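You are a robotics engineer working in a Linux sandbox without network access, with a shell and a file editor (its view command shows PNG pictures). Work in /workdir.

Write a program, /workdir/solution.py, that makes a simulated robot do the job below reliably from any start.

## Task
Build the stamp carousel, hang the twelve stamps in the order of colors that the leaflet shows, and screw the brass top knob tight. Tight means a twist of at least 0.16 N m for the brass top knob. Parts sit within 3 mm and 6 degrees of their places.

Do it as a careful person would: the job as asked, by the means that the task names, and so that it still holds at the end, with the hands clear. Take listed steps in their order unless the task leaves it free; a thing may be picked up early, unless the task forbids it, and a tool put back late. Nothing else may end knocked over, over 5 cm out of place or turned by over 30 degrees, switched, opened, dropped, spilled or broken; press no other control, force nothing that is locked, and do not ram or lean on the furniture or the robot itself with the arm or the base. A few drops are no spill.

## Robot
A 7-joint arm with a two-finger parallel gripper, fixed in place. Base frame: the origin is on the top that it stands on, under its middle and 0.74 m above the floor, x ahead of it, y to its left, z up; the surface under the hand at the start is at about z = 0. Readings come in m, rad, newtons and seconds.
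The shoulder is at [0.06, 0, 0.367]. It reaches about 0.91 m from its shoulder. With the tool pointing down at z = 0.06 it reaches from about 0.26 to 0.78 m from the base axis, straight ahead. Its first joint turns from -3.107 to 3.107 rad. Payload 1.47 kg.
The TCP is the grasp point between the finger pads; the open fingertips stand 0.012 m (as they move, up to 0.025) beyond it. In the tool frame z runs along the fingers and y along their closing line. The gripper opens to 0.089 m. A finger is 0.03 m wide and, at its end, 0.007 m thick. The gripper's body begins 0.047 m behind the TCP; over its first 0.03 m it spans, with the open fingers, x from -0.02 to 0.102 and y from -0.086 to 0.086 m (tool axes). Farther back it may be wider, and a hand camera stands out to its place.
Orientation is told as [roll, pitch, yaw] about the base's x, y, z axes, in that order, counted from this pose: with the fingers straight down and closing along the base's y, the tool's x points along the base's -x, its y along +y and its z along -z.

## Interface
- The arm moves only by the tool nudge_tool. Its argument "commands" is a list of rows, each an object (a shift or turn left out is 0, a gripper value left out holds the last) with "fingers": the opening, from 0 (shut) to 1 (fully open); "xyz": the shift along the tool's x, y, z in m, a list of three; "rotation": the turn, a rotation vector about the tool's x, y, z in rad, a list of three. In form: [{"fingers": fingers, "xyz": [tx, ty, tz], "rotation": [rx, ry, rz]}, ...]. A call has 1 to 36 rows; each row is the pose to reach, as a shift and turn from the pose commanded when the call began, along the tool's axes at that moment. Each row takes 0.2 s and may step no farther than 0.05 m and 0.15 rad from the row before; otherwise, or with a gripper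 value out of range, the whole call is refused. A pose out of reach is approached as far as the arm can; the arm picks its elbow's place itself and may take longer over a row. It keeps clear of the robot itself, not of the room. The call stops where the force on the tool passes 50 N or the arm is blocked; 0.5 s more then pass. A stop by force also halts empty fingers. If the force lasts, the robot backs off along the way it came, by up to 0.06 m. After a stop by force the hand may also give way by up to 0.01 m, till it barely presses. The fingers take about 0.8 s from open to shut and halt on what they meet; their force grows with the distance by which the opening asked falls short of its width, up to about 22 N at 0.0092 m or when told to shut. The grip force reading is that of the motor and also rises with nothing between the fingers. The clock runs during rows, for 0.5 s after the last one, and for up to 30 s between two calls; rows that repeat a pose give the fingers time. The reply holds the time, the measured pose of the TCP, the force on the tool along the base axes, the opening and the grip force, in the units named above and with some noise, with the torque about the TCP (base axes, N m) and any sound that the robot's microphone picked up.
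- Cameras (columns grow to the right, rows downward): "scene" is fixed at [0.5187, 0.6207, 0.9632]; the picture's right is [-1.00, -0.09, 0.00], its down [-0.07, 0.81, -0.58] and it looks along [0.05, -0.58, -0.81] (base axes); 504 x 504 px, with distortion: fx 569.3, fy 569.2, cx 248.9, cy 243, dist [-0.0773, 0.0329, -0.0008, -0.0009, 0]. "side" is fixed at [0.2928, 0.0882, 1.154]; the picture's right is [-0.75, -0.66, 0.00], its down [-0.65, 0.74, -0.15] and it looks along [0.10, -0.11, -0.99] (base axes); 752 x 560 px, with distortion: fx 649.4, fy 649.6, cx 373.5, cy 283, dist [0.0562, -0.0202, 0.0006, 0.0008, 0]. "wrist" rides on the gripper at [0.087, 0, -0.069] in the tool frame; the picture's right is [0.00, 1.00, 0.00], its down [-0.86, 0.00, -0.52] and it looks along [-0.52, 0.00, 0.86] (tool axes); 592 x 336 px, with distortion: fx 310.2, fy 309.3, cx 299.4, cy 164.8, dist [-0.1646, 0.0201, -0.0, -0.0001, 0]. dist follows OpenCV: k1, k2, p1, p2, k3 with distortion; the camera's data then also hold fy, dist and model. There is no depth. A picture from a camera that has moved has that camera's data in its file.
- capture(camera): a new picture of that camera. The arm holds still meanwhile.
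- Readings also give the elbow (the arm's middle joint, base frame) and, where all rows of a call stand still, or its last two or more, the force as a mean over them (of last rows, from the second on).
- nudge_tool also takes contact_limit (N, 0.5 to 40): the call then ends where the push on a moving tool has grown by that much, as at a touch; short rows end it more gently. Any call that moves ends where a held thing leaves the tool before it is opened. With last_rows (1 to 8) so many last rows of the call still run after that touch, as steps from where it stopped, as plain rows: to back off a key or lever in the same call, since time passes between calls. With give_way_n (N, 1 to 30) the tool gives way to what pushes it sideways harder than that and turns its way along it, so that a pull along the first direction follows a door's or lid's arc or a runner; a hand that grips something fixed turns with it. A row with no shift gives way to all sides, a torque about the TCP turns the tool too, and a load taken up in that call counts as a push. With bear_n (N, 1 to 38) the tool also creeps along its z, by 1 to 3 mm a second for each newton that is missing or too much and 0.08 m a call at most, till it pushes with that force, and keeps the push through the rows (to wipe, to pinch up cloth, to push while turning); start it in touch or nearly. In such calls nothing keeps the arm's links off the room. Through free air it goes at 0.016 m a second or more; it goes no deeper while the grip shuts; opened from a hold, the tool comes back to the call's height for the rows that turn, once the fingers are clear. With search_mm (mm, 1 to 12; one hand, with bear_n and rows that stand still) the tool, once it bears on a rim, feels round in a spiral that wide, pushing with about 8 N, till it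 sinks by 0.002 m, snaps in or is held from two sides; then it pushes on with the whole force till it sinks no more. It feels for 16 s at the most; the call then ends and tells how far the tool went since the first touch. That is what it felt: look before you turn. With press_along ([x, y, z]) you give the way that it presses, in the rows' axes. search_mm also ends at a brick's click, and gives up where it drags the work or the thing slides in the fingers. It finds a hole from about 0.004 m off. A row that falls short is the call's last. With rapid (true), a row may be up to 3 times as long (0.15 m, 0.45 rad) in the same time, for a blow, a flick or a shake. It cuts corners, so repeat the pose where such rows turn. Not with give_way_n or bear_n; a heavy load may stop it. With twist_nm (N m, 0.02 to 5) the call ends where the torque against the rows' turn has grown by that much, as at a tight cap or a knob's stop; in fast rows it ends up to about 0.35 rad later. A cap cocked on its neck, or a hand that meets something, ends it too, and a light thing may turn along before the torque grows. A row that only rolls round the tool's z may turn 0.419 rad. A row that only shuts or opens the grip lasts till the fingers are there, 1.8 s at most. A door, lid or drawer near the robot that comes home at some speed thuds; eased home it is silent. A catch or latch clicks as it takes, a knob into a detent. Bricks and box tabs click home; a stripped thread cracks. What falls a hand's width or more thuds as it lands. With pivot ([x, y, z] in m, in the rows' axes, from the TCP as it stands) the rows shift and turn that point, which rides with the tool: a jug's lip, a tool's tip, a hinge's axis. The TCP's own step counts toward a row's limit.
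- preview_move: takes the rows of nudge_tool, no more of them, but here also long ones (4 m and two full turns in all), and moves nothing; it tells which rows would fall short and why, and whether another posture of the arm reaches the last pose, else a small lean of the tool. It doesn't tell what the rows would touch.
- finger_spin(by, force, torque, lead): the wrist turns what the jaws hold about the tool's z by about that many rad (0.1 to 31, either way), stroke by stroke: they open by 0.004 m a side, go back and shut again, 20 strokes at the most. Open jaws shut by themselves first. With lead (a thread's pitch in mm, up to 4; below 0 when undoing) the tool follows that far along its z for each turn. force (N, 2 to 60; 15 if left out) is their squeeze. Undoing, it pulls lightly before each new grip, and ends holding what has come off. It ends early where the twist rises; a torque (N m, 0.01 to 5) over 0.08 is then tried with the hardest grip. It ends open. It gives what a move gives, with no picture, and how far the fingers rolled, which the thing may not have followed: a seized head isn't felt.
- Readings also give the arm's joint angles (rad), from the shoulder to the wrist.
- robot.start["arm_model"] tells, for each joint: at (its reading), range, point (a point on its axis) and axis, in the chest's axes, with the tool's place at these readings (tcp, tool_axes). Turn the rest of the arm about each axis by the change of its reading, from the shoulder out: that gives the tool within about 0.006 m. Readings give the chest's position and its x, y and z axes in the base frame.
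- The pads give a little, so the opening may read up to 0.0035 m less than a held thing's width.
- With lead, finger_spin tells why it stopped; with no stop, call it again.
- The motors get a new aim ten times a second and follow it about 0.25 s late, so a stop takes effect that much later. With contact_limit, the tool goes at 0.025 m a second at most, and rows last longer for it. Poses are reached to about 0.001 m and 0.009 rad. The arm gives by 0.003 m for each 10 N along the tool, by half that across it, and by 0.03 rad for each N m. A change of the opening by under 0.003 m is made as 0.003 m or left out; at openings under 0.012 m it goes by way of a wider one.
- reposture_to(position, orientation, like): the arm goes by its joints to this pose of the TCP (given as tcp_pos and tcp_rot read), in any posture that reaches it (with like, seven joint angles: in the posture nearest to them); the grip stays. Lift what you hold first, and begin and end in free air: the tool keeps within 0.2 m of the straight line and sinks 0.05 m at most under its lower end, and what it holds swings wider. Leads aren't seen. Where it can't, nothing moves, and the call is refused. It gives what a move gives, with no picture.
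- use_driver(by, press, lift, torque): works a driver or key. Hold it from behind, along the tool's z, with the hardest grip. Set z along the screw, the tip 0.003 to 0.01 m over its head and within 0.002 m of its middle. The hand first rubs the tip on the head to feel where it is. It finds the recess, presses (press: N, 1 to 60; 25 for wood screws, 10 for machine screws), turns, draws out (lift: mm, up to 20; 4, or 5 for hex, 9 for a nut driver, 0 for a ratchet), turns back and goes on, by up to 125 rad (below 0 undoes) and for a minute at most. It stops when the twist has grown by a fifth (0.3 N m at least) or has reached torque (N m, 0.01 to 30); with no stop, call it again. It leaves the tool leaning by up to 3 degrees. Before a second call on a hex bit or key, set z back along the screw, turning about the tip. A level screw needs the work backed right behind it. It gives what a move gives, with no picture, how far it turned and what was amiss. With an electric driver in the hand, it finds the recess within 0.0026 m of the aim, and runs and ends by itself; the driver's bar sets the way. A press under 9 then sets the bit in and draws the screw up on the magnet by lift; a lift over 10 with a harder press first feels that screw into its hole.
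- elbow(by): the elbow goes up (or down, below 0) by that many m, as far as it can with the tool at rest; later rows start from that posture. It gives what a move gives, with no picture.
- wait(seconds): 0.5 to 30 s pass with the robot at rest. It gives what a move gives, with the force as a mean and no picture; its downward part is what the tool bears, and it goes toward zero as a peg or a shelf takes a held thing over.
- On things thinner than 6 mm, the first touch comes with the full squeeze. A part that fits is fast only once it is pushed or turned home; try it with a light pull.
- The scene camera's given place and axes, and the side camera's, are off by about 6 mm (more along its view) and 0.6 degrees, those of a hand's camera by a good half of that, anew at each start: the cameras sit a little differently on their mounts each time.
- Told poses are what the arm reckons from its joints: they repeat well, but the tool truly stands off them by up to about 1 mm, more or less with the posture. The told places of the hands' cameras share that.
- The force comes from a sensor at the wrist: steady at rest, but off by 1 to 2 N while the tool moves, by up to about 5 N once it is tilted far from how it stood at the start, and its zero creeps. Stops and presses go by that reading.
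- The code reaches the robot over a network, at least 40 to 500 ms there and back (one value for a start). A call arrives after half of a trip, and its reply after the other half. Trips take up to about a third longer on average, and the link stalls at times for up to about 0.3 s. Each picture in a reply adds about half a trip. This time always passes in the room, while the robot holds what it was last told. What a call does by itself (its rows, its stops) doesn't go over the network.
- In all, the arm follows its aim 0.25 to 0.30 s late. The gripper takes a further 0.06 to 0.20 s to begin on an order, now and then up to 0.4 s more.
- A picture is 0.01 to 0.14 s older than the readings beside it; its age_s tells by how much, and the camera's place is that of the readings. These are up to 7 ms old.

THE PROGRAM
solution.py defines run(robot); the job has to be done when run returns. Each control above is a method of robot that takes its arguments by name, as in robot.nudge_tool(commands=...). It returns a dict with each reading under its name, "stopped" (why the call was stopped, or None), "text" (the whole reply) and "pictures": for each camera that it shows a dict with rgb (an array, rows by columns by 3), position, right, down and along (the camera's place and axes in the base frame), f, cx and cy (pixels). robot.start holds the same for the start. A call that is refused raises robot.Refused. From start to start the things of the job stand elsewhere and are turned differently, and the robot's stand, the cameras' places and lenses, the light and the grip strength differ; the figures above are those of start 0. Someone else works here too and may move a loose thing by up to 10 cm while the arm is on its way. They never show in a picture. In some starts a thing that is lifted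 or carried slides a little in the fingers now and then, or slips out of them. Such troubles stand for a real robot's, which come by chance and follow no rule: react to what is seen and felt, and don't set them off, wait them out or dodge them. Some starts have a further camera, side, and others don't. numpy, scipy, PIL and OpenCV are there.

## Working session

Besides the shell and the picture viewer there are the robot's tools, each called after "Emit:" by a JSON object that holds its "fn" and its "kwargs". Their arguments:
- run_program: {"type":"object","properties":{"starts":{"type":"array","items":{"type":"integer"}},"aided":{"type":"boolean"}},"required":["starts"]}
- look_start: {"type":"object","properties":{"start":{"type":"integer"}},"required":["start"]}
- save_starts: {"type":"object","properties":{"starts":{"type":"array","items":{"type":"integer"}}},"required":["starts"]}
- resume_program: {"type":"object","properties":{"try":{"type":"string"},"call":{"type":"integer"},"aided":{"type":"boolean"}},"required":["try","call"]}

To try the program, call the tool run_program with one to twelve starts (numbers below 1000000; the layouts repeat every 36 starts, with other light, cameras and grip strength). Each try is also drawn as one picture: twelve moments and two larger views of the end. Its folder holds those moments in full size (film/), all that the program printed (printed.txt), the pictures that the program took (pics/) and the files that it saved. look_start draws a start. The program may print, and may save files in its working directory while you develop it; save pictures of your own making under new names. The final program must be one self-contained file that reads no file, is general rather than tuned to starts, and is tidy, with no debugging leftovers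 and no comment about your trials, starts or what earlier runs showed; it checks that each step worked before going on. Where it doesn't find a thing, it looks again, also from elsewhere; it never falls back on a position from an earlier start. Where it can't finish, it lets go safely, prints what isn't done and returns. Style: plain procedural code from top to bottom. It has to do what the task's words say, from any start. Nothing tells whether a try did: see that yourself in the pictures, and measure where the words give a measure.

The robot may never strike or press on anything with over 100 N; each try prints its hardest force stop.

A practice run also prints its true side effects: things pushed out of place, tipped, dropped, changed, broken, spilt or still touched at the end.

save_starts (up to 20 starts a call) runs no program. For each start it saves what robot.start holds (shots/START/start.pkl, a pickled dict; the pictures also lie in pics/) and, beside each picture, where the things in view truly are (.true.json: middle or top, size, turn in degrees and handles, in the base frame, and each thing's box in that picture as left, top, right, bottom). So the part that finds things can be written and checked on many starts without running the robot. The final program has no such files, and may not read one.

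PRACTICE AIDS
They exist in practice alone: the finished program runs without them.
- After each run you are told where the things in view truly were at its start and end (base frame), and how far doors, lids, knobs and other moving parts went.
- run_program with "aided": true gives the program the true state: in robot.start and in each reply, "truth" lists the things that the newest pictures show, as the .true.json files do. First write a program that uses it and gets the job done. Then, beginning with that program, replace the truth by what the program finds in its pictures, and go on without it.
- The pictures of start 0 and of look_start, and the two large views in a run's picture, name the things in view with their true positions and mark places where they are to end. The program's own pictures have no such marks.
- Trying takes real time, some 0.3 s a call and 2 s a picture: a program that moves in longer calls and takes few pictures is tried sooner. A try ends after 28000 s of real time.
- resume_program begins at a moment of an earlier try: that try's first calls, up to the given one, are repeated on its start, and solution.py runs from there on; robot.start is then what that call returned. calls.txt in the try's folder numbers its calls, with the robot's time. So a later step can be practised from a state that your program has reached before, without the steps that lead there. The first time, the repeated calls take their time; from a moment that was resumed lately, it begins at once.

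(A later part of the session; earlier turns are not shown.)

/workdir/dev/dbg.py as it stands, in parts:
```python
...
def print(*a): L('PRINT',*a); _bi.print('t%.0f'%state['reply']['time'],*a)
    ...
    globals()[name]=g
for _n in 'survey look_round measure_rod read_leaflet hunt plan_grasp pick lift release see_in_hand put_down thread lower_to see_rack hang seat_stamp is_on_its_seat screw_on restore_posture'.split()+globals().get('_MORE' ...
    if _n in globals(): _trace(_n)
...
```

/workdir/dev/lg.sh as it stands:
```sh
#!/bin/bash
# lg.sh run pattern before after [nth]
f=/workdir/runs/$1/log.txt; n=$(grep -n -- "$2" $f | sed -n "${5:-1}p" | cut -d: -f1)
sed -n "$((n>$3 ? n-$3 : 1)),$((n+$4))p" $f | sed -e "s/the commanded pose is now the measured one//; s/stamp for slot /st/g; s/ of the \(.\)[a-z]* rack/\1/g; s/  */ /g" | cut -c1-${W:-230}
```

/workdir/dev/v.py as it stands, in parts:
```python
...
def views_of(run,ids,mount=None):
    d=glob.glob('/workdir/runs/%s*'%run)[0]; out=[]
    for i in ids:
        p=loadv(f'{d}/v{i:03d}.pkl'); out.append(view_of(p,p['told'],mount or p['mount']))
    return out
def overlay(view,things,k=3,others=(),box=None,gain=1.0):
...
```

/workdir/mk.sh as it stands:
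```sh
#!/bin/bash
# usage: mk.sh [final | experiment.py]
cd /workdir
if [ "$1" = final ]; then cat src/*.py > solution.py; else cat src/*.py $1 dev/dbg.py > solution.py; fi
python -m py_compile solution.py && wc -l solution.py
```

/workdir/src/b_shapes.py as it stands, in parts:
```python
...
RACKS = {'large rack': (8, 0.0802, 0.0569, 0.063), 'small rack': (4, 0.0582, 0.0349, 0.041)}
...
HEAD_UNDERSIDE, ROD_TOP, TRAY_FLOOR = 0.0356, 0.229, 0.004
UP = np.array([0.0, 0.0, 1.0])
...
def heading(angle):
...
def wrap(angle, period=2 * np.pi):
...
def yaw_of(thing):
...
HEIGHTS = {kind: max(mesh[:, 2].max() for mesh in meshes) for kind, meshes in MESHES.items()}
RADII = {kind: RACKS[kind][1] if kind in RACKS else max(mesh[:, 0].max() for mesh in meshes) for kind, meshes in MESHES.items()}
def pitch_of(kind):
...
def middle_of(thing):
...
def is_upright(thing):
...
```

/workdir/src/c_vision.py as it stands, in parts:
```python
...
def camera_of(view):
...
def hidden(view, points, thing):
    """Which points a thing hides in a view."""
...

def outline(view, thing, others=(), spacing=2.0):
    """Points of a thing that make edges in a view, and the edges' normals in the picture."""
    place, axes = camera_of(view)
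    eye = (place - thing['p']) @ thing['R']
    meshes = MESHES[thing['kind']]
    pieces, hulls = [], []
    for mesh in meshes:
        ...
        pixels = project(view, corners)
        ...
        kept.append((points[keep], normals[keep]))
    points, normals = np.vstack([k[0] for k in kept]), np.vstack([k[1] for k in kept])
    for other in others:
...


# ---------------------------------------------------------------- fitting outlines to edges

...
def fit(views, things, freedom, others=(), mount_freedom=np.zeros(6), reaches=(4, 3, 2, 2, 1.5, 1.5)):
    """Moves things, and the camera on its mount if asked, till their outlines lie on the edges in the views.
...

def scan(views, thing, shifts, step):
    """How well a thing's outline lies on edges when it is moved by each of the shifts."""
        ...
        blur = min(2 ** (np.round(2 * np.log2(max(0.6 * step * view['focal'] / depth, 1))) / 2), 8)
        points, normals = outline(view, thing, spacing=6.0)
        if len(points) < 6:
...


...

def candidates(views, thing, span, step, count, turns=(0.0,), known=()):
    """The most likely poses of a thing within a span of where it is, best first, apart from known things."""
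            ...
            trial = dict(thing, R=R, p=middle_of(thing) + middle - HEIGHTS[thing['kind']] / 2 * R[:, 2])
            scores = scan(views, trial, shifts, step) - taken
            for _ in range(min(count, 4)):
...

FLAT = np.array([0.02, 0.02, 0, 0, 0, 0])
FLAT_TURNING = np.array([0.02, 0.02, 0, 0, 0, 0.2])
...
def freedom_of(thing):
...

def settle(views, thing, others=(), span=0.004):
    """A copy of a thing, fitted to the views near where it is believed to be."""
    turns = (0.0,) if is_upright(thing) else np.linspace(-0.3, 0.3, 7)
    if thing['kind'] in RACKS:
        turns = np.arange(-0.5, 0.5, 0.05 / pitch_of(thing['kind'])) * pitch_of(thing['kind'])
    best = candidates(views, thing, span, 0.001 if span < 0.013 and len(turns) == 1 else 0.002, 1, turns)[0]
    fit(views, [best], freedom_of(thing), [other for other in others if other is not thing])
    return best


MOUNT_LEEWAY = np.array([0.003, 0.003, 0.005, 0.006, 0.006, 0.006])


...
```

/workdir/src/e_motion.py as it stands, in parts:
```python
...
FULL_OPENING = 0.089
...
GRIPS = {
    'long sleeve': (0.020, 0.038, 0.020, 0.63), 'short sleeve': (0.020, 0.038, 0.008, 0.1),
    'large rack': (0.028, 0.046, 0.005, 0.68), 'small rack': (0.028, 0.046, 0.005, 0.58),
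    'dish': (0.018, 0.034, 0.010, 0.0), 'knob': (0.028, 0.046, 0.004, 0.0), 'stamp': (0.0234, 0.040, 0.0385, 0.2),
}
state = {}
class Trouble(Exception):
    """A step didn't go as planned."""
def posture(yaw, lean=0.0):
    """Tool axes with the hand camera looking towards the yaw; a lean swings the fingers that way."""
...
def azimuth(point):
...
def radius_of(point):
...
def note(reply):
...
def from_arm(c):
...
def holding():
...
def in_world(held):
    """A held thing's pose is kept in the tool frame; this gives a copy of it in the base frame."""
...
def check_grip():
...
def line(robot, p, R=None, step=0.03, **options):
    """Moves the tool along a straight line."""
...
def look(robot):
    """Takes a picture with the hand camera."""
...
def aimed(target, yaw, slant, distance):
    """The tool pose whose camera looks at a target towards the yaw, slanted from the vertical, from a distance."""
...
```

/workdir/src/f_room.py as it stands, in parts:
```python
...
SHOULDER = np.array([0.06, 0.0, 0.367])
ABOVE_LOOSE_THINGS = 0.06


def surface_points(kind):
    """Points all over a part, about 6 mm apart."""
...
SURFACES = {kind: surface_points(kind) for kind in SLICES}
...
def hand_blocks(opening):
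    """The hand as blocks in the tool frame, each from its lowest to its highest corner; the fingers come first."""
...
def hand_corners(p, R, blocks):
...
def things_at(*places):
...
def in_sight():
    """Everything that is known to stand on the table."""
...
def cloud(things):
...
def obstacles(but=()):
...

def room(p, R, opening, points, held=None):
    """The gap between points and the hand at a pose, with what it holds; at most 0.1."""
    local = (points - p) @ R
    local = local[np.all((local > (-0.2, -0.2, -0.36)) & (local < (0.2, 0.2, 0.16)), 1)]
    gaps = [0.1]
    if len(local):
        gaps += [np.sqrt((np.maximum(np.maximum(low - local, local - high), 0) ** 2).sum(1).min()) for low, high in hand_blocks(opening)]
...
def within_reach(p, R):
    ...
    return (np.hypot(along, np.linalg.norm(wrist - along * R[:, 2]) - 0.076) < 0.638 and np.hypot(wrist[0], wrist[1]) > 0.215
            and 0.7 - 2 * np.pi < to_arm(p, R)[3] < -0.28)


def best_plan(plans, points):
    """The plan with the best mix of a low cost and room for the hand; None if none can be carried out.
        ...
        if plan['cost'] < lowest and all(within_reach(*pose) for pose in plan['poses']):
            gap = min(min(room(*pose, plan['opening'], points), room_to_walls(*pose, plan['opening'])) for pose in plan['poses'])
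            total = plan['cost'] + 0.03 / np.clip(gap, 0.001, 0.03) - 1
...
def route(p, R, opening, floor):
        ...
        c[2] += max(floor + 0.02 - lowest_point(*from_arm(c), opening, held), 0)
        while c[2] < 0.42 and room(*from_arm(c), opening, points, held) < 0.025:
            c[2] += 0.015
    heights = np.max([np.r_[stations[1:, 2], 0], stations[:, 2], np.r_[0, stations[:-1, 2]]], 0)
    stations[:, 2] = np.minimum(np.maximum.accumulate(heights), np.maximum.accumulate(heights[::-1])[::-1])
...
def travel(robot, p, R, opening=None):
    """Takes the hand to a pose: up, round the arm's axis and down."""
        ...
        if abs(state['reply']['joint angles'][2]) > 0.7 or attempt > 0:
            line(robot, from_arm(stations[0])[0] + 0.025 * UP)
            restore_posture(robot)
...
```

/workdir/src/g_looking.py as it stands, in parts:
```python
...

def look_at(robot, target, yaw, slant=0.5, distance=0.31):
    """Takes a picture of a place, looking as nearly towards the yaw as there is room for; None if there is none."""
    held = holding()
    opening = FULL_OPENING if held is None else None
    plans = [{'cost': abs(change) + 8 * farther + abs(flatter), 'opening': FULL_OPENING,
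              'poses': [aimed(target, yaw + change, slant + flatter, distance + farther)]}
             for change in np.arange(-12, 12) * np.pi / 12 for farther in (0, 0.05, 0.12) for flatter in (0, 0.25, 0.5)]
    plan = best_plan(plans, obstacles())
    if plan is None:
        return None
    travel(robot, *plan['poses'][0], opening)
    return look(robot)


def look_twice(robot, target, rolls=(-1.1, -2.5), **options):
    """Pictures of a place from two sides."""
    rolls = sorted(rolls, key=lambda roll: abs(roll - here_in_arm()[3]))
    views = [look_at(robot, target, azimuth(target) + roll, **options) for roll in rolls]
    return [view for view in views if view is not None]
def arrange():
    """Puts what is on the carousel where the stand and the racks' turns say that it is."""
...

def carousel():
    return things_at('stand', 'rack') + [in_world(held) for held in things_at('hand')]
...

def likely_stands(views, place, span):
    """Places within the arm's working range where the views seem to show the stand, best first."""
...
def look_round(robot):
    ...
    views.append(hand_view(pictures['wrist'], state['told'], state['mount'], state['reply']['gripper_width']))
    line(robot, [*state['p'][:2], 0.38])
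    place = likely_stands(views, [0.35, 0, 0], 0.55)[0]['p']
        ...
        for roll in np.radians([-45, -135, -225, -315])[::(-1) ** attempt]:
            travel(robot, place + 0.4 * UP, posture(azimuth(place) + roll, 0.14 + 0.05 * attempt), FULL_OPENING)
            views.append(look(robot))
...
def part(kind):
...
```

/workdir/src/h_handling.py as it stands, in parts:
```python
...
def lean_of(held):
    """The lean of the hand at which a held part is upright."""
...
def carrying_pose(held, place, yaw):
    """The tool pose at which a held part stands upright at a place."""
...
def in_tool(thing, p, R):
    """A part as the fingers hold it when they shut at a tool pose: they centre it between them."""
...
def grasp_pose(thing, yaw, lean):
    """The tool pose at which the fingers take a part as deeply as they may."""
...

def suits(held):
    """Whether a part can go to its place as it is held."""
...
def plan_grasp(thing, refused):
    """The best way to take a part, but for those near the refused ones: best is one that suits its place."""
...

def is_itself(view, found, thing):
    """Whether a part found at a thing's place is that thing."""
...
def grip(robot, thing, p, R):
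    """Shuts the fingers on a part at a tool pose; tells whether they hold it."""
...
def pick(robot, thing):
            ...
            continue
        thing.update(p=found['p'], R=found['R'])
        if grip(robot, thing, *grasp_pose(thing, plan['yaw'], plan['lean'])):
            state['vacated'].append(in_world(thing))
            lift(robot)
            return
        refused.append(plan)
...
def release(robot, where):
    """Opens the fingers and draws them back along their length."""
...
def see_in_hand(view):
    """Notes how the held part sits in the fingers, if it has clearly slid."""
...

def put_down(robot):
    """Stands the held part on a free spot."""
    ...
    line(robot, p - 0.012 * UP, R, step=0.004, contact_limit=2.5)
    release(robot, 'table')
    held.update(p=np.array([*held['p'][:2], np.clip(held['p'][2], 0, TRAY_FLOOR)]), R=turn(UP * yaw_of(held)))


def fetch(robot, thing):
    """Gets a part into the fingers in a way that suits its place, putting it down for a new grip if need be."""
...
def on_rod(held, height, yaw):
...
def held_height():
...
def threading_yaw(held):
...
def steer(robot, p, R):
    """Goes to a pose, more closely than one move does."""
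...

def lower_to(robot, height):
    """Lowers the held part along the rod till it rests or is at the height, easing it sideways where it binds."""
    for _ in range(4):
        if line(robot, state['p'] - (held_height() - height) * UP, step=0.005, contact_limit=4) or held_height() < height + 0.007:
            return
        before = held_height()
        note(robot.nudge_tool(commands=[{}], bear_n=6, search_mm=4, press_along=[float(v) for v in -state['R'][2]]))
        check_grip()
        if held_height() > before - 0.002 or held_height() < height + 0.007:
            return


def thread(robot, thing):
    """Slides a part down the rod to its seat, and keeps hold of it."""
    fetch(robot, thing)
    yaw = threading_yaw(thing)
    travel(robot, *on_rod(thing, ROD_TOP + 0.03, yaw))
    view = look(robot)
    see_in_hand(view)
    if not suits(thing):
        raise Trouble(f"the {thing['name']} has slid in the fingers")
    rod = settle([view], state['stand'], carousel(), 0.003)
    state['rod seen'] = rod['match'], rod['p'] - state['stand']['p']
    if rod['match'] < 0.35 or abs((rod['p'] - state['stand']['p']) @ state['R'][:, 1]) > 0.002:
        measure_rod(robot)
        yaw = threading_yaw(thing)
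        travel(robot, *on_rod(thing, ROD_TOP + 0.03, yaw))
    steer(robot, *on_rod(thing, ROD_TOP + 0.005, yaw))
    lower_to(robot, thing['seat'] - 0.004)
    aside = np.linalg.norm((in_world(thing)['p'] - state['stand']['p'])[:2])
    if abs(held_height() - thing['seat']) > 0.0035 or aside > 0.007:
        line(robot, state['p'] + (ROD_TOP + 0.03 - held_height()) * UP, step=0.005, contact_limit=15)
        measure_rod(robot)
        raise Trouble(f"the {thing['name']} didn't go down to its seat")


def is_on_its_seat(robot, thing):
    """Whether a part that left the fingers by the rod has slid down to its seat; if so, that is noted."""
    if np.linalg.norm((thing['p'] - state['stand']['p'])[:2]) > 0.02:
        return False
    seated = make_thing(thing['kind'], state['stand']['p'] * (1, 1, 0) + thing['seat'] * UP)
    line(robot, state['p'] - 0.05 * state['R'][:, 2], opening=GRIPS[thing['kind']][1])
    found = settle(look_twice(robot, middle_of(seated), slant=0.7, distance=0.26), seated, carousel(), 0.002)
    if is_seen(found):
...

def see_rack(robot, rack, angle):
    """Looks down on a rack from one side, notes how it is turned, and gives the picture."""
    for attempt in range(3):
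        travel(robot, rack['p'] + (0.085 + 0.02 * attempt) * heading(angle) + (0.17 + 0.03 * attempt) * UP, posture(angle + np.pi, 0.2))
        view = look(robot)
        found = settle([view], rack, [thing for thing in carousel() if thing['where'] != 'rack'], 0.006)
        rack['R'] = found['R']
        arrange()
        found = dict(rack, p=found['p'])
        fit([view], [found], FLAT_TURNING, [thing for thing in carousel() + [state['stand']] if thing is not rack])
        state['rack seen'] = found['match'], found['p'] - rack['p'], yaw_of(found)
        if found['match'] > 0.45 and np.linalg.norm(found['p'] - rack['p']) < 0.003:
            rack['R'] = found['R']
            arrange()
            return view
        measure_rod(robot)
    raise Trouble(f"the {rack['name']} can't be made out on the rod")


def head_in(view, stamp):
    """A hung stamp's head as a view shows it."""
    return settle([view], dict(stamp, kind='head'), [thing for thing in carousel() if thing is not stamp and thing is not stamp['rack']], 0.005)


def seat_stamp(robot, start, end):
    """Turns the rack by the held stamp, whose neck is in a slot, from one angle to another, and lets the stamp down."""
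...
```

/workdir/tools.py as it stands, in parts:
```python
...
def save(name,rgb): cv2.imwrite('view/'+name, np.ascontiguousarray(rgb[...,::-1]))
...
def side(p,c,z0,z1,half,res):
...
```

```bash
cd /workdir && cat > dev/ed.py <<'E'
def sub(f,a,b,n=1):
    f='/workdir/'+f; s=open(f).read(); assert s.count(a)==n,(f,a[:60],s.count(a)); open(f,'w').write(s.replace(a,b))
def cut(f,a,b,new):
    f='/workdir/'+f; s=open(f).read(); i=s.index(a); j=s.index(b,i+1) if b else len(s); open(f,'w').write(s[:i]+new+s[j:])
E
cd dev && python - <<'E'
from ed import *
# ---- vision: riders, occluders in scans
sub('src/c_vision.py','''def outline(view, thing, others=(), spacing=2.0):
    """Points of a thing that make edges in a view, and the edges' normals in the picture."""
''','''def own_outline(view, thing, spacing):
    """Points of a thing that make edges in a view, and the edges' normals in the picture."""
''')
cut('src/c_vision.py',"    points, normals = np.vstack([k[0] for k in kept])","# ---------------------------------------------------------------- fitting",'''    return np.vstack([k[0] for k in kept]), np.vstack([k[1] for k in kept])


def together(thing, riders):
    """A copy of a thing that is sought as one body with other things."""
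    return dict(thing, riders=[dict(rider, p=(rider['p'] - thing['p']) @ thing['R'], R=thing['R'].T @ rider['R']) for rider in riders])


def outline(view, thing, others=(), spacing=2.0):
    """The outline of a thing and its riders, as far as they and the other things don't hide it."""
    group = [thing] + [dict(rider, p=thing['p'] + thing['R'] @ rider['p'], R=thing['R'] @ rider['R']) for rider in thing.get('riders', ())]
    pieces = [own_outline(view, member, spacing) for member in group]
    points, normals = np.vstack([piece[0] for piece in pieces]), np.vstack([piece[1] for piece in pieces])
    owners = np.concatenate([np.full(len(piece[0]), k) for k, piece in enumerate(pieces)])
    for k, other in enumerate(group + [other for other in others if other is not thing]):
        if (owners != k).any() and np.linalg.norm((other['p'] - thing['p'])[:2]) < 0.3:
            keep = (owners == k) | ~hidden(view, points, other)
            points, normals, owners = points[keep], normals[keep], owners[keep]
    return points, normals


''')
sub('src/c_vision.py','def scan(views, thing, shifts, step):','def scan(views, thing, shifts, step, others):')
sub('src/c_vision.py','outline(view, thing, spacing=6.0)','outline(view, thing, others, 6.0)')
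sub('src/c_vision.py','turns=(0.0,), known=()):','turns=(0.0,), known=(), others=()):')
sub('src/c_vision.py','scan(views, trial, shifts, step)','scan(views, trial, shifts, step, others)')
cut('src/c_vision.py','def settle(','MOUNT_LEEWAY =','''def settle(views, thing, others=(), span=0.004):
    """A copy of a thing, fitted to the views near where it is believed to be."""
    others = [other for other in others if other is not thing]
    turns = (0.0,) if is_upright(thing) else np.linspace(-0.3, 0.3, 7)
    if thing['kind'] in RACKS:
        turns = np.arange(-0.5, 0.5, 0.05 / pitch_of(thing['kind'])) * pitch_of(thing['kind'])
    trials = [dict(thing)] + candidates(views, thing, span, 0.001 if span < 0.013 and len(turns) == 1 else 0.002, 1, turns, others=others)
    fit(views, trials, freedom_of(thing), others)
    return max(trials, key=lambda trial: trial['match'])


''')
# ---- room: ceiling and forearm
sub('src/f_room.py','ABOVE_LOOSE_THINGS = 0.06\n','''ABOVE_LOOSE_THINGS = 0.06
# No camera shows what hangs over the table, so the hand stays as low as the job allows.
HIGHEST_HAND = 0.36
''')
sub('src/f_room.py','''def room(p, R, opening, points, held=None):
    """The gap between points and the hand at a pose, with what it holds; at most 0.1."""
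''','''def room_to_forearm(p, R, points):
    """The gap between points and the wrist and forearm, with the elbow up."""
    wrist = p - 0.247 * R[:, 2]
    reach = wrist - 0.07 * heading(azimuth(wrist)) - SHOULDER
    length = np.clip(np.linalg.norm(reach), 0.1, 0.645)
    slope = np.arctan2(reach[2], np.hypot(reach[0], reach[1])) + np.arccos((0.298 ** 2 + length ** 2 - 0.351 ** 2) / (0.596 * length))
    forearm = SHOULDER + 0.298 * (np.cos(slope) * heading(azimuth(wrist)) + np.sin(slope) * UP) - wrist
    tall = points[points[:, 2] > wrist[2] - 0.15] - wrist
    share = np.clip(tall @ forearm / (forearm @ forearm), 0, 0.7)
    return np.min(np.linalg.norm(tall - np.outer(share, forearm), axis=1) - 0.09, initial=0.1)


def room(p, R, opening, points, held=None):
    """The gap between points and the arm at a pose, with what it holds; at most 0.1."""
''')
sub('src/f_room.py','    gaps = [0.1]\n','    gaps = [room_to_forearm(p, R, points)]\n')
sub('src/f_room.py',"and 0.7 - 2 * np.pi <","and p[2] < HIGHEST_HAND + 0.001 and 0.7 - 2 * np.pi <")
sub('src/f_room.py',"while c[2] < 0.42 and room(*from_arm(c), opening, points, held) < 0.025:\n            c[2] += 0.015\n",
"while c[2] < HIGHEST_HAND and room(*from_arm(c), opening, points, held) < 0.025:\n            c[2] = min(c[2] + 0.015, HIGHEST_HAND)\n")
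sub('src/f_room.py',"line(robot, from_arm(stations[0])[0] + 0.025 * UP)","line(robot, from_arm(stations[0])[0] + min(0.025, HIGHEST_HAND - stations[0, 2]) * UP)")
# ---- looking
sub('src/g_looking.py',"[*state['p'][:2], 0.38]","[*state['p'][:2], HIGHEST_HAND]")
sub('src/g_looking.py',"place + 0.4 * UP, posture(azimuth(place) + roll, 0.14 + 0.05 * attempt)","place + HIGHEST_HAND * UP, posture(azimuth(place) + roll, 0.17 + 0.05 * attempt)")
cut('src/g_looking.py','def look_at','def look_twice','''def look_at(robot, target, yaw, slant=0.5, distance=0.31):
    """Takes a picture of a place, looking as nearly towards the yaw as there is room for; None if there is none."""
    held = holding()
    # A held rack hides the middle of the picture, so the place is then seen past its side.
    sides = (-0.85, 0.85) if held is not None and held['kind'] in RACKS else (0,)
    plans = [{'cost': abs(change) + 8 * farther + abs(flatter), 'opening': FULL_OPENING,
              'poses': [aimed(target + side * (distance + farther) * heading(yaw + change + np.pi / 2), yaw + change, slant + flatter, distance + farther)]}
             for change in np.arange(-12, 12) * np.pi / 12 for farther in (0, 0.05, 0.12) for flatter in (0, 0.25, 0.5) for side in sides]
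    for plan in plans:
        plan['cost'] += 0.5 * np.linalg.norm(plan['poses'][0][0] - state['p'])
    plan = best_plan(plans, obstacles(), held)
    if plan is None:
        return None
    travel(robot, *plan['poses'][0], FULL_OPENING if held is None else None)
    return look(robot)


''')
sub('src/f_room.py',"def best_plan(plans, points):","def best_plan(plans, points, held=None):")
sub('src/f_room.py',"room(*pose, plan['opening'], points), room_to_walls","room(*pose, plan['opening'], points, held), room_to_walls")
cut('src/g_looking.py','def carousel():','def likely_stands','''def carried():
    return [in_world(held) for held in things_at('hand')]


def carousel():
    """The stand with all that is on it, as one body."""
    return together(state['stand'], things_at('stand', 'rack'))


def find_stand(robot, attempt):
    """Looks for the stand round its last place, farther with each attempt; tells whether it is found."""
    stand = state['stand']
    stand['where'] = 'lost'
    views = look_twice(robot, stand['p'] + 0.08 * UP, (-0.1 - attempt, -1.5 - attempt), distance=0.33)
    turns = np.arange(-np.pi, np.pi, np.pi / 24) if things_at('rack') else np.arange(-3, 3) * np.pi / 24 if things_at('stand') else (0.0,)
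    found = candidates(views, carousel(), 0.08 + 0.04 * attempt, 0.006, 4, turns, others=carried())
    fit(views, found, FLAT_TURNING, carried(), reaches=(6, 4, 3, 2, 1.5))
    best = max(found, key=lambda thing: thing['match'])
    if best['match'] > 0.45:
        for thing in things_at('stand'):
            thing['R'] = best['R'] @ stand['R'].T @ thing['R']
        stand.update(p=best['p'], where='table')
        arrange()
    return stand['where'] == 'table'


def measure_rod(robot):
    """Takes the stand's place from two near pictures of its rod, and gives them; finds the stand first if it has gone."""
    stand = state['stand']
    for attempt in range(4):
        if (attempt > 0 or stand['where'] == 'lost') and not find_stand(robot, attempt):
            continue
        views = look_twice(robot, stand['p'] + 0.17 * UP, distance=0.23)
        found = settle(views, carousel(), carried(), 0.008)
        if found['match'] > 0.45:
            stand['p'] = found['p']
            arrange()
            fit(views, [stand], FLAT, things_at('stand', 'rack') + carried(), reaches=(3, 2, 1.5, 1.5))
            state['rod seen'] = found['match'], stand['match'], stand['p'] - found['p'], stand['p']
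            arrange()
            return views
    raise Trouble("the stand can't be found")


def has_stayed(view):
    """Whether a view shows the stand where it is believed to be."""
    found = settle([view], carousel(), carried(), 0.003)
    shift = found['p'] - state['stand']['p']
    sight = (state['stand']['p'] - camera_of(view)[0]) * (1, 1, 0)
    state['stand seen'] = found['match'], shift, np.cross(shift, sight)[2] / np.linalg.norm(sight)
    return found['match'] > 0.35 and np.linalg.norm(shift) < 0.008 and abs(np.cross(shift, sight)[2]) < 0.0025 * np.linalg.norm(sight)


''')
# ---- handling
sub('src/h_handling.py','''        thing.update(p=found['p'], R=found['R'])
        if grip(''','''        if np.linalg.norm(found['p'] - thing['p']) > 0.004 or not is_upright(thing):
            thing['p'] = found['p']
        state['part seen'] = found['match'], view['tool_R'].T @ (found['p'] - thing['p'])
        thing['R'] = found['R']
        if grip(''')
sub('src/h_handling.py','''            state['vacated'].append(in_world(thing))
''','''            state['vacated'].append(in_world(thing))
            see_in_hand(look(robot))
''')
cut('src/h_handling.py','def lower_to','def is_on_its_seat','''def lower_to(robot, height):
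    """Lowers the held part along the rod, easing it sideways where it binds; tells whether it came to rest above the height."""
    unloaded = np.array(state['reply']['contact_force'])
    for _ in range(6):
        if line(robot, state['p'] - (held_height() - height) * UP, step=0.005, contact_limit=4):
            return False
        before = held_height()
        if before < height + 0.01:
            return True
        note(robot.nudge_tool(commands=[{}], bear_n=6, search_mm=4, press_along=[float(v) for v in -state['R'][2]]))
        check_grip()
        if held_height() > before - 0.002 or held_height() < height + 0.01:
            return True
        push = (np.array(note(robot.wait(seconds=0.5))['contact_force']) - unloaded) * (1, 1, 0)
        line(robot, state['p'] + np.clip(0.0003 * push, -0.0012, 0.0012))
    return True


def thread(robot, thing):
    """Slides a part down the rod to its seat, and keeps hold of it."""
    fetch(robot, thing)
    if thing['kind'] == 'large rack':
        view = look_at(robot, state['stand']['p'] + 0.12 * UP, azimuth(state['stand']['p']) - 1.4, 0.9, 0.22)
        if view is None or not has_stayed(view):
            measure_rod(robot)
    yaw = threading_yaw(thing)
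    travel(robot, *on_rod(thing, ROD_TOP + 0.03, yaw))
    view = look(robot)
    see_in_hand(view)
    if not suits(thing):
        raise Trouble(f"the {thing['name']} has slid in the fingers")
    if thing['kind'] != 'large rack' and not has_stayed(view):
        measure_rod(robot)
        yaw = threading_yaw(thing)
        travel(robot, *on_rod(thing, ROD_TOP + 0.03, yaw))
    steer(robot, *on_rod(thing, ROD_TOP + 0.012, yaw))
    rests = lower_to(robot, thing['seat'] - 0.006)
    aside = np.linalg.norm((in_world(thing)['p'] - state['stand']['p'])[:2])
    state['seat seen'] = held_height() - thing['seat'], aside
    if not rests or not -0.005 < held_height() - thing['seat'] < 0.005 or aside > 0.007:
        line(robot, state['p'] + (ROD_TOP + 0.03 - held_height()) * UP, step=0.005, contact_limit=15)
        measure_rod(robot)
        raise Trouble(f"the {thing['name']} didn't go down to its seat")


''')
sub('src/h_handling.py',"seated, carousel(), 0.002)","seated, things_at('stand', 'rack'), 0.002)")
cut('src/h_handling.py','def see_rack','def seat_stamp','''def see_rack(robot, rack, angle):
    """Looks down on a rack from one side, notes how it is turned, and gives the picture."""
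    for attempt in range(3):
        travel(robot, rack['p'] + (0.085 + 0.02 * attempt) * heading(angle) + (0.17 + 0.02 * attempt) * UP, posture(angle + np.pi, 0.2))
        view = look(robot)
        hung = [stamp for stamp in things_at('rack') if stamp['rack'] is rack]
        others = [thing for thing in in_sight() if thing is not rack and not any(thing is stamp for stamp in hung)] + carried()
        found = settle([view], together(rack, hung), others, 0.006)
        state['rack seen'] = found['match'], found['p'] - rack['p'], yaw_of(found), wrap(yaw_of(found) - yaw_of(rack))
        if found['match'] > 0.45 and np.linalg.norm(found['p'] - rack['p']) < 0.003:
            rack['R'] = found['R']
            arrange()
            return view
        measure_rod(robot)
    raise Trouble(f"the {rack['name']} can't be made out on the rod")


def head_in(view, stamp):
    """A hung stamp's head as a view shows it."""
    return settle([view], dict(stamp, kind='head'), [thing for thing in in_sight() if thing is not stamp and thing is not stamp['rack']], 0.005)


''')
sub('dev/dbg.py',"hang seat_stamp is_on_its_seat","hang seat_stamp is_on_its_seat has_stayed find_stand")
E
cd .. && cat > dev/t15.py <<'E'
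import os; os.chdir("/workdir"); from v import *
import time
def restore(v):
    p=v['pic']; state.update(things=p['things'],stand=p['stand'],leaflet=p['leaflet'],told=p['told'],mount=p['mount'],p=v['tool_p'],R=v['tool_R'],vacated=[])
    for t in p['things']:
        if 'slot' in t: t['rack']=part('large rack' if 'large' in t['name'] else 'small rack')
if __name__=='__main__':
    vs=views_of('013_start10',(66,67)); restore(vs[0]); t0=time.time()
    f=settle(vs,carousel(),carried(),0.008); print(f['match'],f['p']-state['stand']['p'],time.time()-t0)
    vs=views_of('013_start10',(68,69)); t0=time.time(); state['stand']['p']+=(0.05,0.03,0); arrange()
    found=candidates(vs,carousel(),0.12,0.006,4,np.arange(-np.pi,np.pi,np.pi/24)); fit(vs,found,FLAT_TURNING,reaches=(6,4,3,2,1.5)); print([(f['p'],f['match'],wrap(yaw_of(f)-yaw_of(state['stand']))) for f in found],time.time()-t0)
    v=views_of('013_start0',(62,))[0]; restore(v); rack=part('small rack'); t0=time.time()
    hung=[s for s in things_at('rack') if s['rack'] is rack]; others=[t for t in in_sight() if t is not rack and not any(t is s for s in hung)]+carried()
    f=settle([v],together(rack,hung),others,0.006); print(f['match'],f['p']-rack['p'],yaw_of(f),yaw_of(rack),time.time()-t0)
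    v=views_of('013_start1',(20,))[0]; restore(v); s=[t for t in state['things'] if t['kind']=='long sleeve' and not is_upright(t)][0]
    pl=plan_grasp(s,[]); print({k:x for k,x in pl.items() if k!='poses'})
    for lean in (-0.95,-0.85,-0.75,-0.65):
        h=in_tool(s,*grasp_pose(s,-1.23,lean)); p,R=carrying_pose(h,0.022*UP,0); print(lean,lean_of(h),suits(h),p,hand_corners(p,R,hand_blocks(0.02)[:2])[:,2].min(),room(p,R,0.02,SURFACES['stand']), room(*grasp_pose(s,-1.38,lean),0.038,obstacles([s])))
E
python dev/t15.py
```

```text
0.7036421 [ 0.0004 -0.0002  0.    ] 0.7352595329284668
[(array([0.464, 0.032, 0.   ]), np.float32(0.7844889), np.float64(-0.034733652110886304)), (array([0.7101, 0.0518, 0.    ]), np.float32(0.08068492), np.float64(1.4488752826938693)), (array([0.7242, 0.109 , 0.    ]), np.float32(0.08248332), np.float64(-0.17903613318384792)), (array([0.6762, 0.0205, 0.    ]), np.float32(0.10459301), np.float64(1.587154414331028))] 12.858650207519531
0.87647796 [ 0.0013 -0.0013  0.    ] -2.484894244120704 -2.4959678008221267 0.4951796531677246Traceback (most recent call last):
  File "/workdir/dev/t15.py", line 15, in <module>
    v=views_of('013_start1',(20,))[0]; restore(v); s=[t for t in state['things'] if t['kind']=='long sleeve' and not is_upright(t)][0]
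                                                     ~~~~~~~~~~~~~~~~~~~~~~~~~~~~~~~~~~~~~~~~~~~~~~~~~~~~~~~~~~~~~~~~~~~~~~~~~~~~~~^^^
IndexError: list index out of range
```

```bash
cd /workdir && cat > dev/t16.py <<'E'
from t15 import *
v=views_of('013_start1',(20,))[0]; restore(v)
print([(t['name'],t['p'],t['R'][2,2],t['where']) for t in state['things'] if t['kind']=='long sleeve'])
print([t for t in v['pic']['truth'] if 'sleeve' in t['name']])
v=views_of('013_start1',(18,))[0]; a=v['rgb'].astype(np.uint8)
v=views_of('013_start1',(20,))[0]; s=[t for t in state['things'] if t['kind']=='long sleeve' and 'seat' in t][0]
TL.save('a.png',np.hstack([a[:,200:560],overlay(v,[s],1)[:,200:560]]))
E
python dev/t16.py; W=200 dev/lg.sh 013_start1 "\[53\]" 0 8
```

```text
[('long sleeve', array([0.4637, 0.032 , 0.022 ]), np.float64(1.0), 'stand'), ('long sleeve', array([ 0.182 , -0.0816,  0.004 ]), np.float64(1.0), 'table')]
[{'name': 'long sleeve', 'centre': [0.464, 0.031, 0.047], 'size': [0.02, 0.02, 0.05], 'yaw': -127.0, 'tilt': 1, 'foot_top_z': [0.021, 0.072]}, {'name': 'long sleeve', 'centre': [0.182, -0.083, 0.029], 'size': [0.02, 0.02, 0.05], 'yaw': -135.0, 'tilt': 0, 'foot_top_z': [0.004, 0.054]}]
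 [53] nudge17 t147 [0.5208, -0.1458, 0.0293] [-0.0, 0.75, -1.23] F [-0.2, 0.4, 0.1] w 0.0383 q [-0.7, 1.0, 0.3, 1.5, 0.2, 1.2, -2.6] stops so far: 1
 [54] nudge1 t148 [0.5207, -0.1456, 0.0292] [-0.0, 0.75, -1.24] F [0.0, 0.5, 0.4] w 0.0197 q [-0.7, 1.0, 0.3, 1.5, 0.2, 1.2, -2.6] stops so far: 1
>>> lift
 [55] nudge6 t150 [0.5206, -0.1455, 0.0949] [-0.0, 0.75, -1.24] F [-0.4, 0.5, -0.2] w 0.0197 q [-0.8, 0.9, 0.3, 1.6, 0.3, 1.3, -2.5] stops so far: 1
>> put_down
PRINT Trouble: there is no room to put the long sleeve down.
> thread long sleeve@[0.013 0. 0.0379]
>> put_down
PRINT Trouble: there is no room to put the long sleeve down.
```

View /workdir/view/a.png

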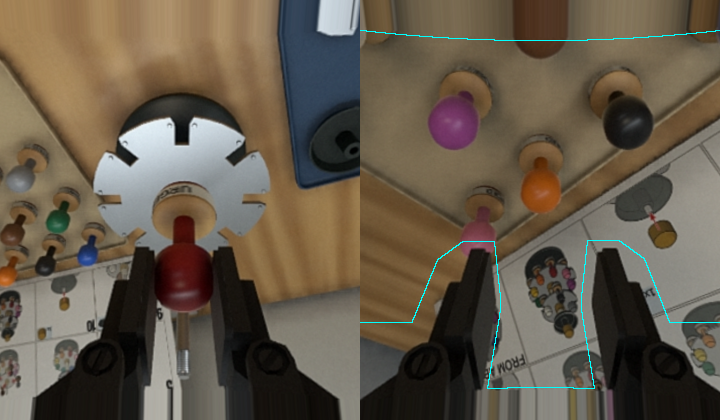

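```bash
cd /workdir && sed -i "s#d=glob.glob('/workdir/runs/%s\*'%run)\[0\]#d='/workdir/runs/'+run#" dev/v.py && cat > dev/t16.py <<'E'
from t15 import *
v=views_of('013_start1',(20,))[0]; restore(v); s=[t for t in state['things'] if t['kind']=='long sleeve' and not is_upright(t)][0]
print(s['p'],s['R'][:,2])
pl=plan_grasp(s,[]); print({k:x for k,x in pl.items() if k!='poses'})
for lean in (-0.95,-0.85,-0.75,-0.65):
    h=in_tool(s,*grasp_pose(s,-1.23,lean)); p,R=carrying_pose(h,0.022*UP,0); print(lean,lean_of(h),suits(h),p,hand_corners(p,R,hand_blocks(0.02)[:2])[:,2].min(),room(p,R,0.02,SURFACES['stand']), room(*grasp_pose(s,-1.38,lean),0.038,obstacles([s])))
TL.save('a.png',np.hstack([overlay(w,[s],2,box=(280,60,480,300)) for w in views_of('013_start1',(17,18,19,20))]))
E
python dev/t16.py
```

```text
[ 0.5135 -0.1117  0.0104] [ 0.1923 -0.9811 -0.0223]
{'cost': np.float64(0.630774085983337), 'yaw': np.float64(-1.227257584327425), 'lean': np.float64(-0.75), 'opening': 0.038, 'room': np.float64(0.02223956042632662)}
-0.95 0.6433157736580392 True [-0.0192  0.      0.0618] 0.03290862643591253 0.0065358983848622446 -0.024795835378689582
-0.85 0.7433157736580391 True [-0.0202  0.      0.0593] 0.030837034841636215 0.0065358983848622446 -0.011511767258667302
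-0.75 0.843315773658039 True [-0.0208  0.      0.0572] 0.02949714348554409 0.0065358983848622446 0.002594181075031718
-0.65 0.9433157736580391 False [-0.0213  0.      0.0558] 0.029052673678865343 0.0065358983848622446 0.01707664597274064
```

View /workdir/view/a.png

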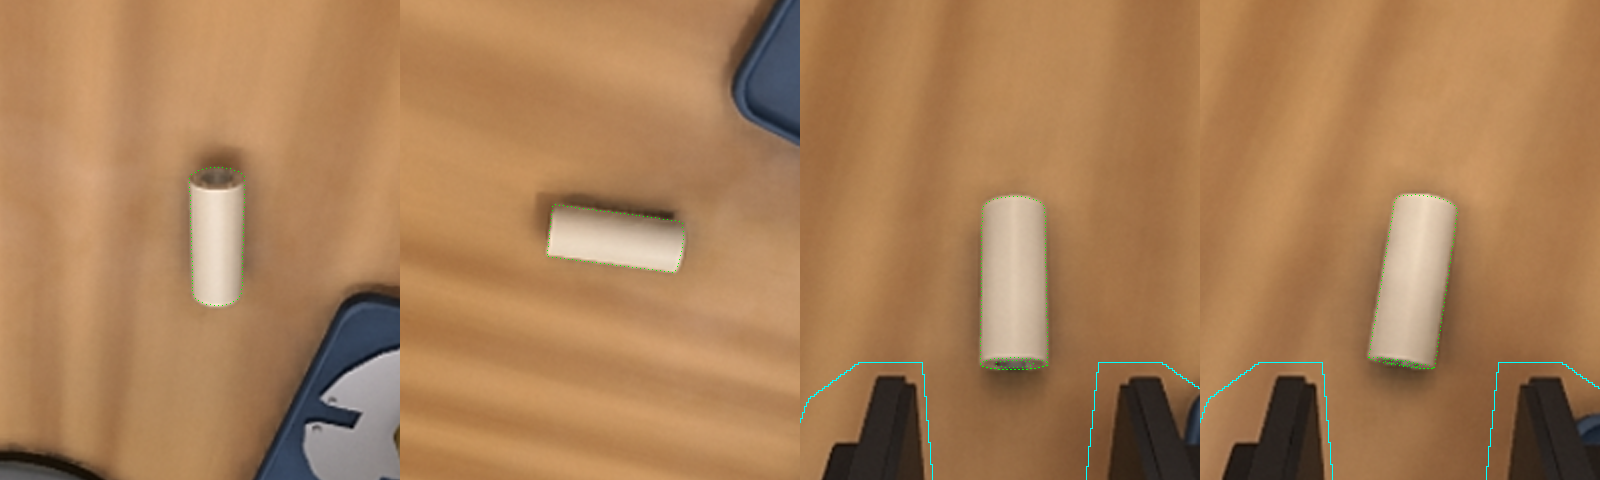

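```bash
cd /workdir/dev && python - <<'E'
from ed import *
cut('src/h_handling.py','def suits','def is_itself','''def suits(held, spare=0.0):
    """Whether a part can go to its place as it is held, with so much lean to spare."""
    lean = lean_of(held)
    if abs(lean) > 0.9 - spare:
        return False
    p, R = carrying_pose(held, held.get('seat', 0) * UP, 0)
    width, _, lowest, _ = GRIPS[held['kind']]
    fingertips = hand_corners(p, R, hand_blocks(width)[:2])[:, 2].min() - held.get('seat', 0)
    if held['kind'] == 'stamp':
        return spare - 0.05 < lean < 0.55 - spare and HEAD_UNDERSIDE + 0.0005 < fingertips < 0.05
    return fingertips > min(lowest, 0.004) - 0.002 and room(p, R, width, SURFACES['stand']) > 0.003


def end_for_end(sleeve):
    return dict(sleeve, p=sleeve['p'] + HEIGHTS[sleeve['kind']] * sleeve['R'][:, 2], R=sleeve['R'] * (1, -1, -1))


def grasps(thing):
    """Ways to take a part; those cost least that suit its place, then those that let it be stood up."""
    _, opening, _, best_lean = GRIPS[thing['kind']]
    if is_upright(thing):
        yaws = azimuth(thing['p']) - np.arange(0.3, 5.6, 0.15)
        leans = best_lean + np.arange(-0.65, 0.66, 0.05)
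    else:
        yaws = np.arctan2(thing['R'][1, 2], thing['R'][0, 2]) + np.array([0, np.pi])[:, None] + np.array([-0.15, 0, 0.15])
        leans = np.arange(-0.95, 0.9, 0.1)
    plans = []
    for lean in leans[np.abs(leans) < 0.96]:
        for k, yaw in enumerate(np.ravel(yaws)):
            p, R = grasp_pose(thing, yaw, lean)
            if k == 0 or not is_upright(thing):
                held = in_tool(thing, p, R)
                unfit = 2 * abs(lean_of(held) - best_lean) + 6 * (not suits(held, 0.08)) + 6 * (abs(lean_of(held)) > 0.95)
            plans.append({'cost': unfit + 0.3 * abs(wrap(yaw - azimuth(p) + 1.6)), 'yaw': yaw, 'lean': lean, 'opening': opening,
                          'thing': thing, 'poses': [(p - back * R[:, 2], R) for back in (0, 0.035, 0.075)]})
    return plans


def plan_grasp(thing, refused):
    """The best way to take a part, but for those near the refused ones."""
    plans = grasps(thing) + (grasps(end_for_end(thing)) if 'sleeve' in thing['kind'] and not is_upright(thing) else [])
    plan = best_plan([plan for plan in plans if all(abs(wrap(plan['yaw'] - other['yaw'])) + abs(plan['lean'] - other['lean']) > 0.2
                                                    for other in refused)], obstacles(but=[thing]))
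    if plan is None:
        raise Trouble(f"there is no room to take the {thing['name']}")
    thing.update(plan['thing'])
    return plan


''')
cut('src/h_handling.py','def put_down','def fetch','''def resting_pose(held, spot, yaw, lean):
    """The tool pose at which a held part touches the table, its middle over a spot."""
    R = posture(yaw, lean)
    return spot - (R @ middle_of(held)) * (1, 1, 0) - (cloud([held]) @ R[2]).min() * UP, R


def put_down(robot):
    """Stands the held part on a free spot, or else lays it there so that it can be taken more handily."""
    held, points = holding(), obstacles()
    spots = [thing['p'] * (1, 1, 0) + TRAY_FLOOR * UP for thing in state['vacated'] if RADII[thing['kind']] >= RADII[held['kind']]]
    spots += [state['stand']['p'] * (1, 1, 0) + (0.14 + RADII[held['kind']]) * heading(yaw_of(state['leaflet']) - np.pi / 2 + aside) for aside in (-0.3, 0, 0.3)]
    upright, plans = lean_of(held), []
    for spot in spots:
        gap = np.linalg.norm((points - spot)[:, :2], axis=1).min() - RADII[held['kind']]
        for roll in np.arange(0.4, 5.6, 0.3) if gap > 0.02 else ():
            yaw = azimuth(spot) - roll
            for lean in (upright, upright - np.sign(upright) * np.pi / 2):
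                p, R = resting_pose(held, spot, yaw, lean)
                poses = [(p, R), (p + 0.03 * UP, R), (p - 0.06 * R[:, 2], R)]
                if lean != upright:
                    poses.append((p, posture(yaw + np.pi * (upright < 0), -0.9)))
                if abs(lean) < 1.05:
                    plans.append({'cost': 0.1 / min(gap, 0.1) + 3 * abs(radius_of(spot) - 0.45) + 0.3 * abs(roll - 1.6) + 8 * (lean != upright),
                                  'opening': GRIPS[held['kind']][1], 'poses': poses})
    plan = best_plan(plans, points)
    if plan is None:
        raise Trouble(f"there is no room to put the {held['name']} down")
    p, R = plan['poses'][0]
    travel(robot, p + 0.03 * UP, R)
    line(robot, p - 0.012 * UP, R, step=0.004, contact_limit=2.5)
    release(robot, 'table')
    held['p'][2] += p[2] + (R.T @ UP) @ (R.T @ (held['p'] - state['p'] - 0.06 * R[:, 2])) - held['p'][2]


''')
sub('src/h_handling.py',"""    release(robot, 'table')
    held['p'][2] += p[2] + (R.T @ UP) @ (R.T @ (held['p'] - state['p'] - 0.06 * R[:, 2])) - held['p'][2]
""","""    height = p[2] + R[2] @ held['p']
    release(robot, 'table')
    held['p'][2] = height
""")
sub('src/h_handling.py',"            state['vacated'].append(in_world(thing))\n","            if thing['kind'] != 'long sleeve' and is_upright(in_world(thing)):\n                state['vacated'].append(in_world(thing))\n")
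sub('dev/dbg.py',"if k!='poses'}","if k not in('poses','thing')}")
E
cd .. && sed -i '/^TL.save/d' dev/t16.py && python dev/t16.py | head -2 && ./mk.sh
```

```text
[ 0.5135 -0.1117  0.0104] [ 0.1923 -0.9811 -0.0223]
{'cost': np.float64(0.8875310316089963), 'yaw': np.float64(1.9143350692623684), 'lean': np.float64(-0.85), 'opening': 0.038, 'thing': {'kind': 'long sleeve', 'p': array([ 0.523 , -0.1604,  0.0093]), 'R': array([[-0.0024, -0.9813, -0.1923],
1638 solution.py
```

Emit:
{"fn": "run_program", "kwargs": {"starts": [0,1,2,3,4,5,7,8,11,12,13,18]}}

```text
start 0: the simulator could not run this start; take another

start 1: the simulator could not run this start; take another

start 2: the simulator could not run this start; take another

start 3: the simulator could not run this start; take another

start 4: the simulator could not run this start; take another

start 5: the simulator could not run this start; take another

start 7: the simulator could not run this start; take another

start 8: the simulator could not run this start; take another

start 11: the program did not end by itself; ended at 69 s after 25 calls; force stops 0; side effects: none; picture: runs/014_start11/film.png
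truly, at the start (base frame, m): carousel stand middle [0.317, 0.322, 0.115], turned -115.0 degrees; long sleeve middle [0.237, 0.1, 0.029], turned -90.0 degrees; large stamp rack middle [0.361, 0.657, 0.014], turned -90.0 degrees; red stamp middle [0.361, -0.033, 0.032], turned -90.0 degrees; orange stamp middle [0.423, 0.029, 0.032], turned -90.0 degrees; yellow stamp middle [0.299, 0.091, 0.032], turned -90.0 degrees; green stamp middle [0.361, 0.153, 0.032], turned -90.0 degrees; teal stamp middle [0.299, -0.033, 0.032], turned -90.0 degrees; blue stamp middle [0.423, 0.153, 0.032], turned -90.0 degrees; purple stamp middle [0.361, 0.029, 0.032], turned -90.0 degrees; pink stamp middle [0.423, -0.033, 0.032], turned -90.0 degrees; long sleeve middle [0.237, 0.02, 0.029], turned -90.0 degrees; small stamp rack middle [0.239, 0.514, 0.014], turned -90.0 degrees; black stamp middle [0.423, 0.091, 0.032], turned -90.0 degrees; white stamp middle [0.299, 0.029, 0.032], turned -90.0 degrees; brown stamp middle [0.361, 0.091, 0.032], turned -90.0 degrees
truly, at the end (base frame, m): carousel stand middle [0.317, 0.322, 0.115], turned -115.0 degrees; long sleeve middle [0.237, 0.1, 0.029], turned -90.0 degrees; large stamp rack middle [0.361, 0.657, 0.014], turned -90.0 degrees; red stamp middle [0.361, -0.033, 0.032], turned -90.0 degrees; orange stamp middle [0.423, 0.029, 0.032], turned -90.0 degrees; yellow stamp middle [0.299, 0.091, 0.032], turned -90.0 degrees; green stamp middle [0.361, 0.153, 0.032], turned -90.0 degrees; teal stamp middle [0.299, -0.033, 0.032], turned -90.0 degrees; blue stamp middle [0.423, 0.153, 0.032], turned -90.0 degrees; purple stamp middle [0.361, 0.029, 0.032], turned -90.0 degrees; pink stamp middle [0.423, -0.033, 0.032], turned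 -90.0 degrees; long sleeve middle [0.237, 0.02, 0.029], turned -90.0 degrees; small stamp rack middle [0.239, 0.514, 0.014], turned -90.0 degrees; black stamp middle [0.423, 0.091, 0.032], turned -90.0 degrees; white stamp middle [0.299, 0.029, 0.032], turned -90.0 degrees; brown stamp middle [0.361, 0.091, 0.032], turned -90.0 degrees

start 12: the simulator could not run this start; take another

start 13: the simulator could not run this start; take another

start 18: the program ran to its end; ended at 1140 s after 352 calls; force stops 0; side effects: none; picture: runs/014_start18/film.png
truly, at the start (base frame, m): carousel stand middle [0.313, 0.429, 0.115], turned -84.0 degrees; long sleeve middle [0.237, 0.2, 0.029], turned -90.0 degrees; large stamp rack middle [0.374, 0.739, 0.014], turned -88.0 degrees; red stamp middle [0.361, 0.067, 0.032], turned -90.0 degrees; orange stamp middle [0.423, 0.129, 0.032], turned -90.0 degrees; yellow stamp middle [0.299, 0.191, 0.032], turned -90.0 degrees; green stamp middle [0.361, 0.253, 0.032], turned -90.0 degrees; teal stamp middle [0.299, 0.067, 0.032], turned -90.0 degrees; blue stamp middle [0.423, 0.253, 0.032], turned -90.0 degrees; purple stamp middle [0.361, 0.129, 0.032], turned -90.0 degrees; pink stamp middle [0.423, 0.067, 0.032], turned -90.0 degrees; long sleeve middle [0.237, 0.12, 0.029], turned -90.0 degrees; small stamp rack middle [0.258, 0.591, 0.014], turned -88.0 degrees; black stamp middle [0.423, 0.191, 0.032], turned -90.0 degrees; white stamp middle [0.299, 0.129, 0.032], turned -90.0 degrees; brown stamp middle [0.361, 0.191, 0.032], turned -90.0 degrees
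truly, at the end (base frame, m): carousel stand middle [0.401, 0.385, 0.115], turned -85.0 degrees; long sleeve middle [0.401, 0.385, 0.047], turned -108.0 degrees; large stamp rack middle [0.401, 0.385, 0.082], turned -146.0 degrees; red stamp middle [0.35, 0.351, 0.067], turned -11.0 degrees; orange stamp middle [0.39, 0.325, 0.069], turned 38.0 degrees; yellow stamp middle [0.437, 0.335, 0.069], turned 81.0 degrees; green stamp middle [0.463, 0.374, 0.069], turned 157.0 degrees; teal stamp middle [0.454, 0.42, 0.068], turned -161.0 degrees; blue stamp middle [0.414, 0.447, 0.067], turned -131.0 degrees; purple stamp middle [0.367, 0.437, 0.066], turned -101.0 degrees; pink stamp middle [0.341, 0.397, 0.066], turned -18.0 degrees; long sleeve middle [0.402, 0.385, 0.117], turned -63.0 degrees; small stamp rack middle [0.402, 0.385, 0.152], turned -51.0 degrees; black stamp middle [0.371, 0.359, 0.138], turned -26.0 degrees; white stamp middle [0.428, 0.354, 0.139], turned 107.0 degrees; brown stamp middle [0.434, 0.411, 0.138], turned -168.0 degrees
t1139 Done.
```

```bash
cd /workdir; ls runs | tail -14; for d in runs/014_*; do echo $d $(ls $d | wc -l) $(tail -1 $d/log.txt 2>/dev/null | cut -c1-80); done; free -m; df -h . | tail -1; cat runs/014_start11/printed.txt | tail -5; dmesg 2>/dev/null | tail -5; cat /sys/fs/cgroup/memory.events 2>/dev/null; cat /sys/fs/cgroup/memory.max /sys/fs/cgroup/memory.peak 2>/dev/null; ps aux --sort=-rss | head -5 | cut -c1-150
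```

```text
013_start6
013_start7
014_start0
014_start1
014_start11
014_start12
014_start13
014_start18
014_start2
014_start3
014_start4
014_start5
014_start7
014_start8
runs/014_start0 14 << measure_rod rod seen: 0.8940 0.8940 [-0. -0. 0.] [ 0.4416 -0.0034 0. ]
runs/014_start1 14 << measure_rod rod seen: 0.8915 0.8915 [-0. 0. 0.] [ 0.4457 -0.3519 0. ]
runs/014_start11 17 << measure_rod rod seen: 0.9026 0.8995 [-0. -0. 0.] [0.3151 0.3228 0. ]
runs/014_start12 14 << measure_rod rod seen: 0.9084 0.9084 [-0. -0. 0.] [0.3111 0.4243 0. ]
runs/014_start13 14 << measure_rod rod seen: 0.9090 0.9090 [ 0. -0. 0.] [0.5429 0.0593 0. ]
runs/014_start18 103 PRINT Done.
runs/014_start2 14 << measure_rod rod seen: 0.8929 0.8914 [-0. -0. 0.] [ 0.3149 -0.3363 0. ]
runs/014_start3 14 << measure_rod rod seen: 0.8908 0.8897 [ 0. -0. 0.] [0.503 0.0276 0. ]
runs/014_start4 14 << measure_rod rod seen: 0.8842 0.8842 [ 0. -0. 0.] [ 0.4017 -0.3676 0. ]
runs/014_start5 14 << measure_rod rod seen: 0.9057 0.9089 [-0. -0. 0.] [0.4151 0.0205 0. ]
runs/014_start7 14 << measure_rod rod seen: 0.8603 0.8651 [0. 0. 0.] [ 0.4754 -0.0386 0. ]
runs/014_start8 14 << measure_rod rod seen: 0.8885 0.8898 [-0. -0. 0.] [0.4006 0.0262 0. ]
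               total        used        free      shared  buff/cache   available
Mem:            3984         295        3779          13          66        3689
Swap:              0           0           0
/dev/vda        252G  2.6G   79G   4% /
USER       PID %CPU %MEM    VSZ   RSS TTY      STAT START   TIME COMMAND
root         1  0.3  0.3  65728 13672 ?        S<Ll 13:36   0:46 /process_api --firecracker-init --addr 0.0.0.0:2024 --max-ws-buffer-size 32768 --bloc
agent     4330  0.0  0.1   7112  4240 ?        R    17:05   0:00 ps aux --sort=-rss
agent     4332  0.0  0.0   7696  3380 ?        S    17:05   0:00 cut -c1-150
```

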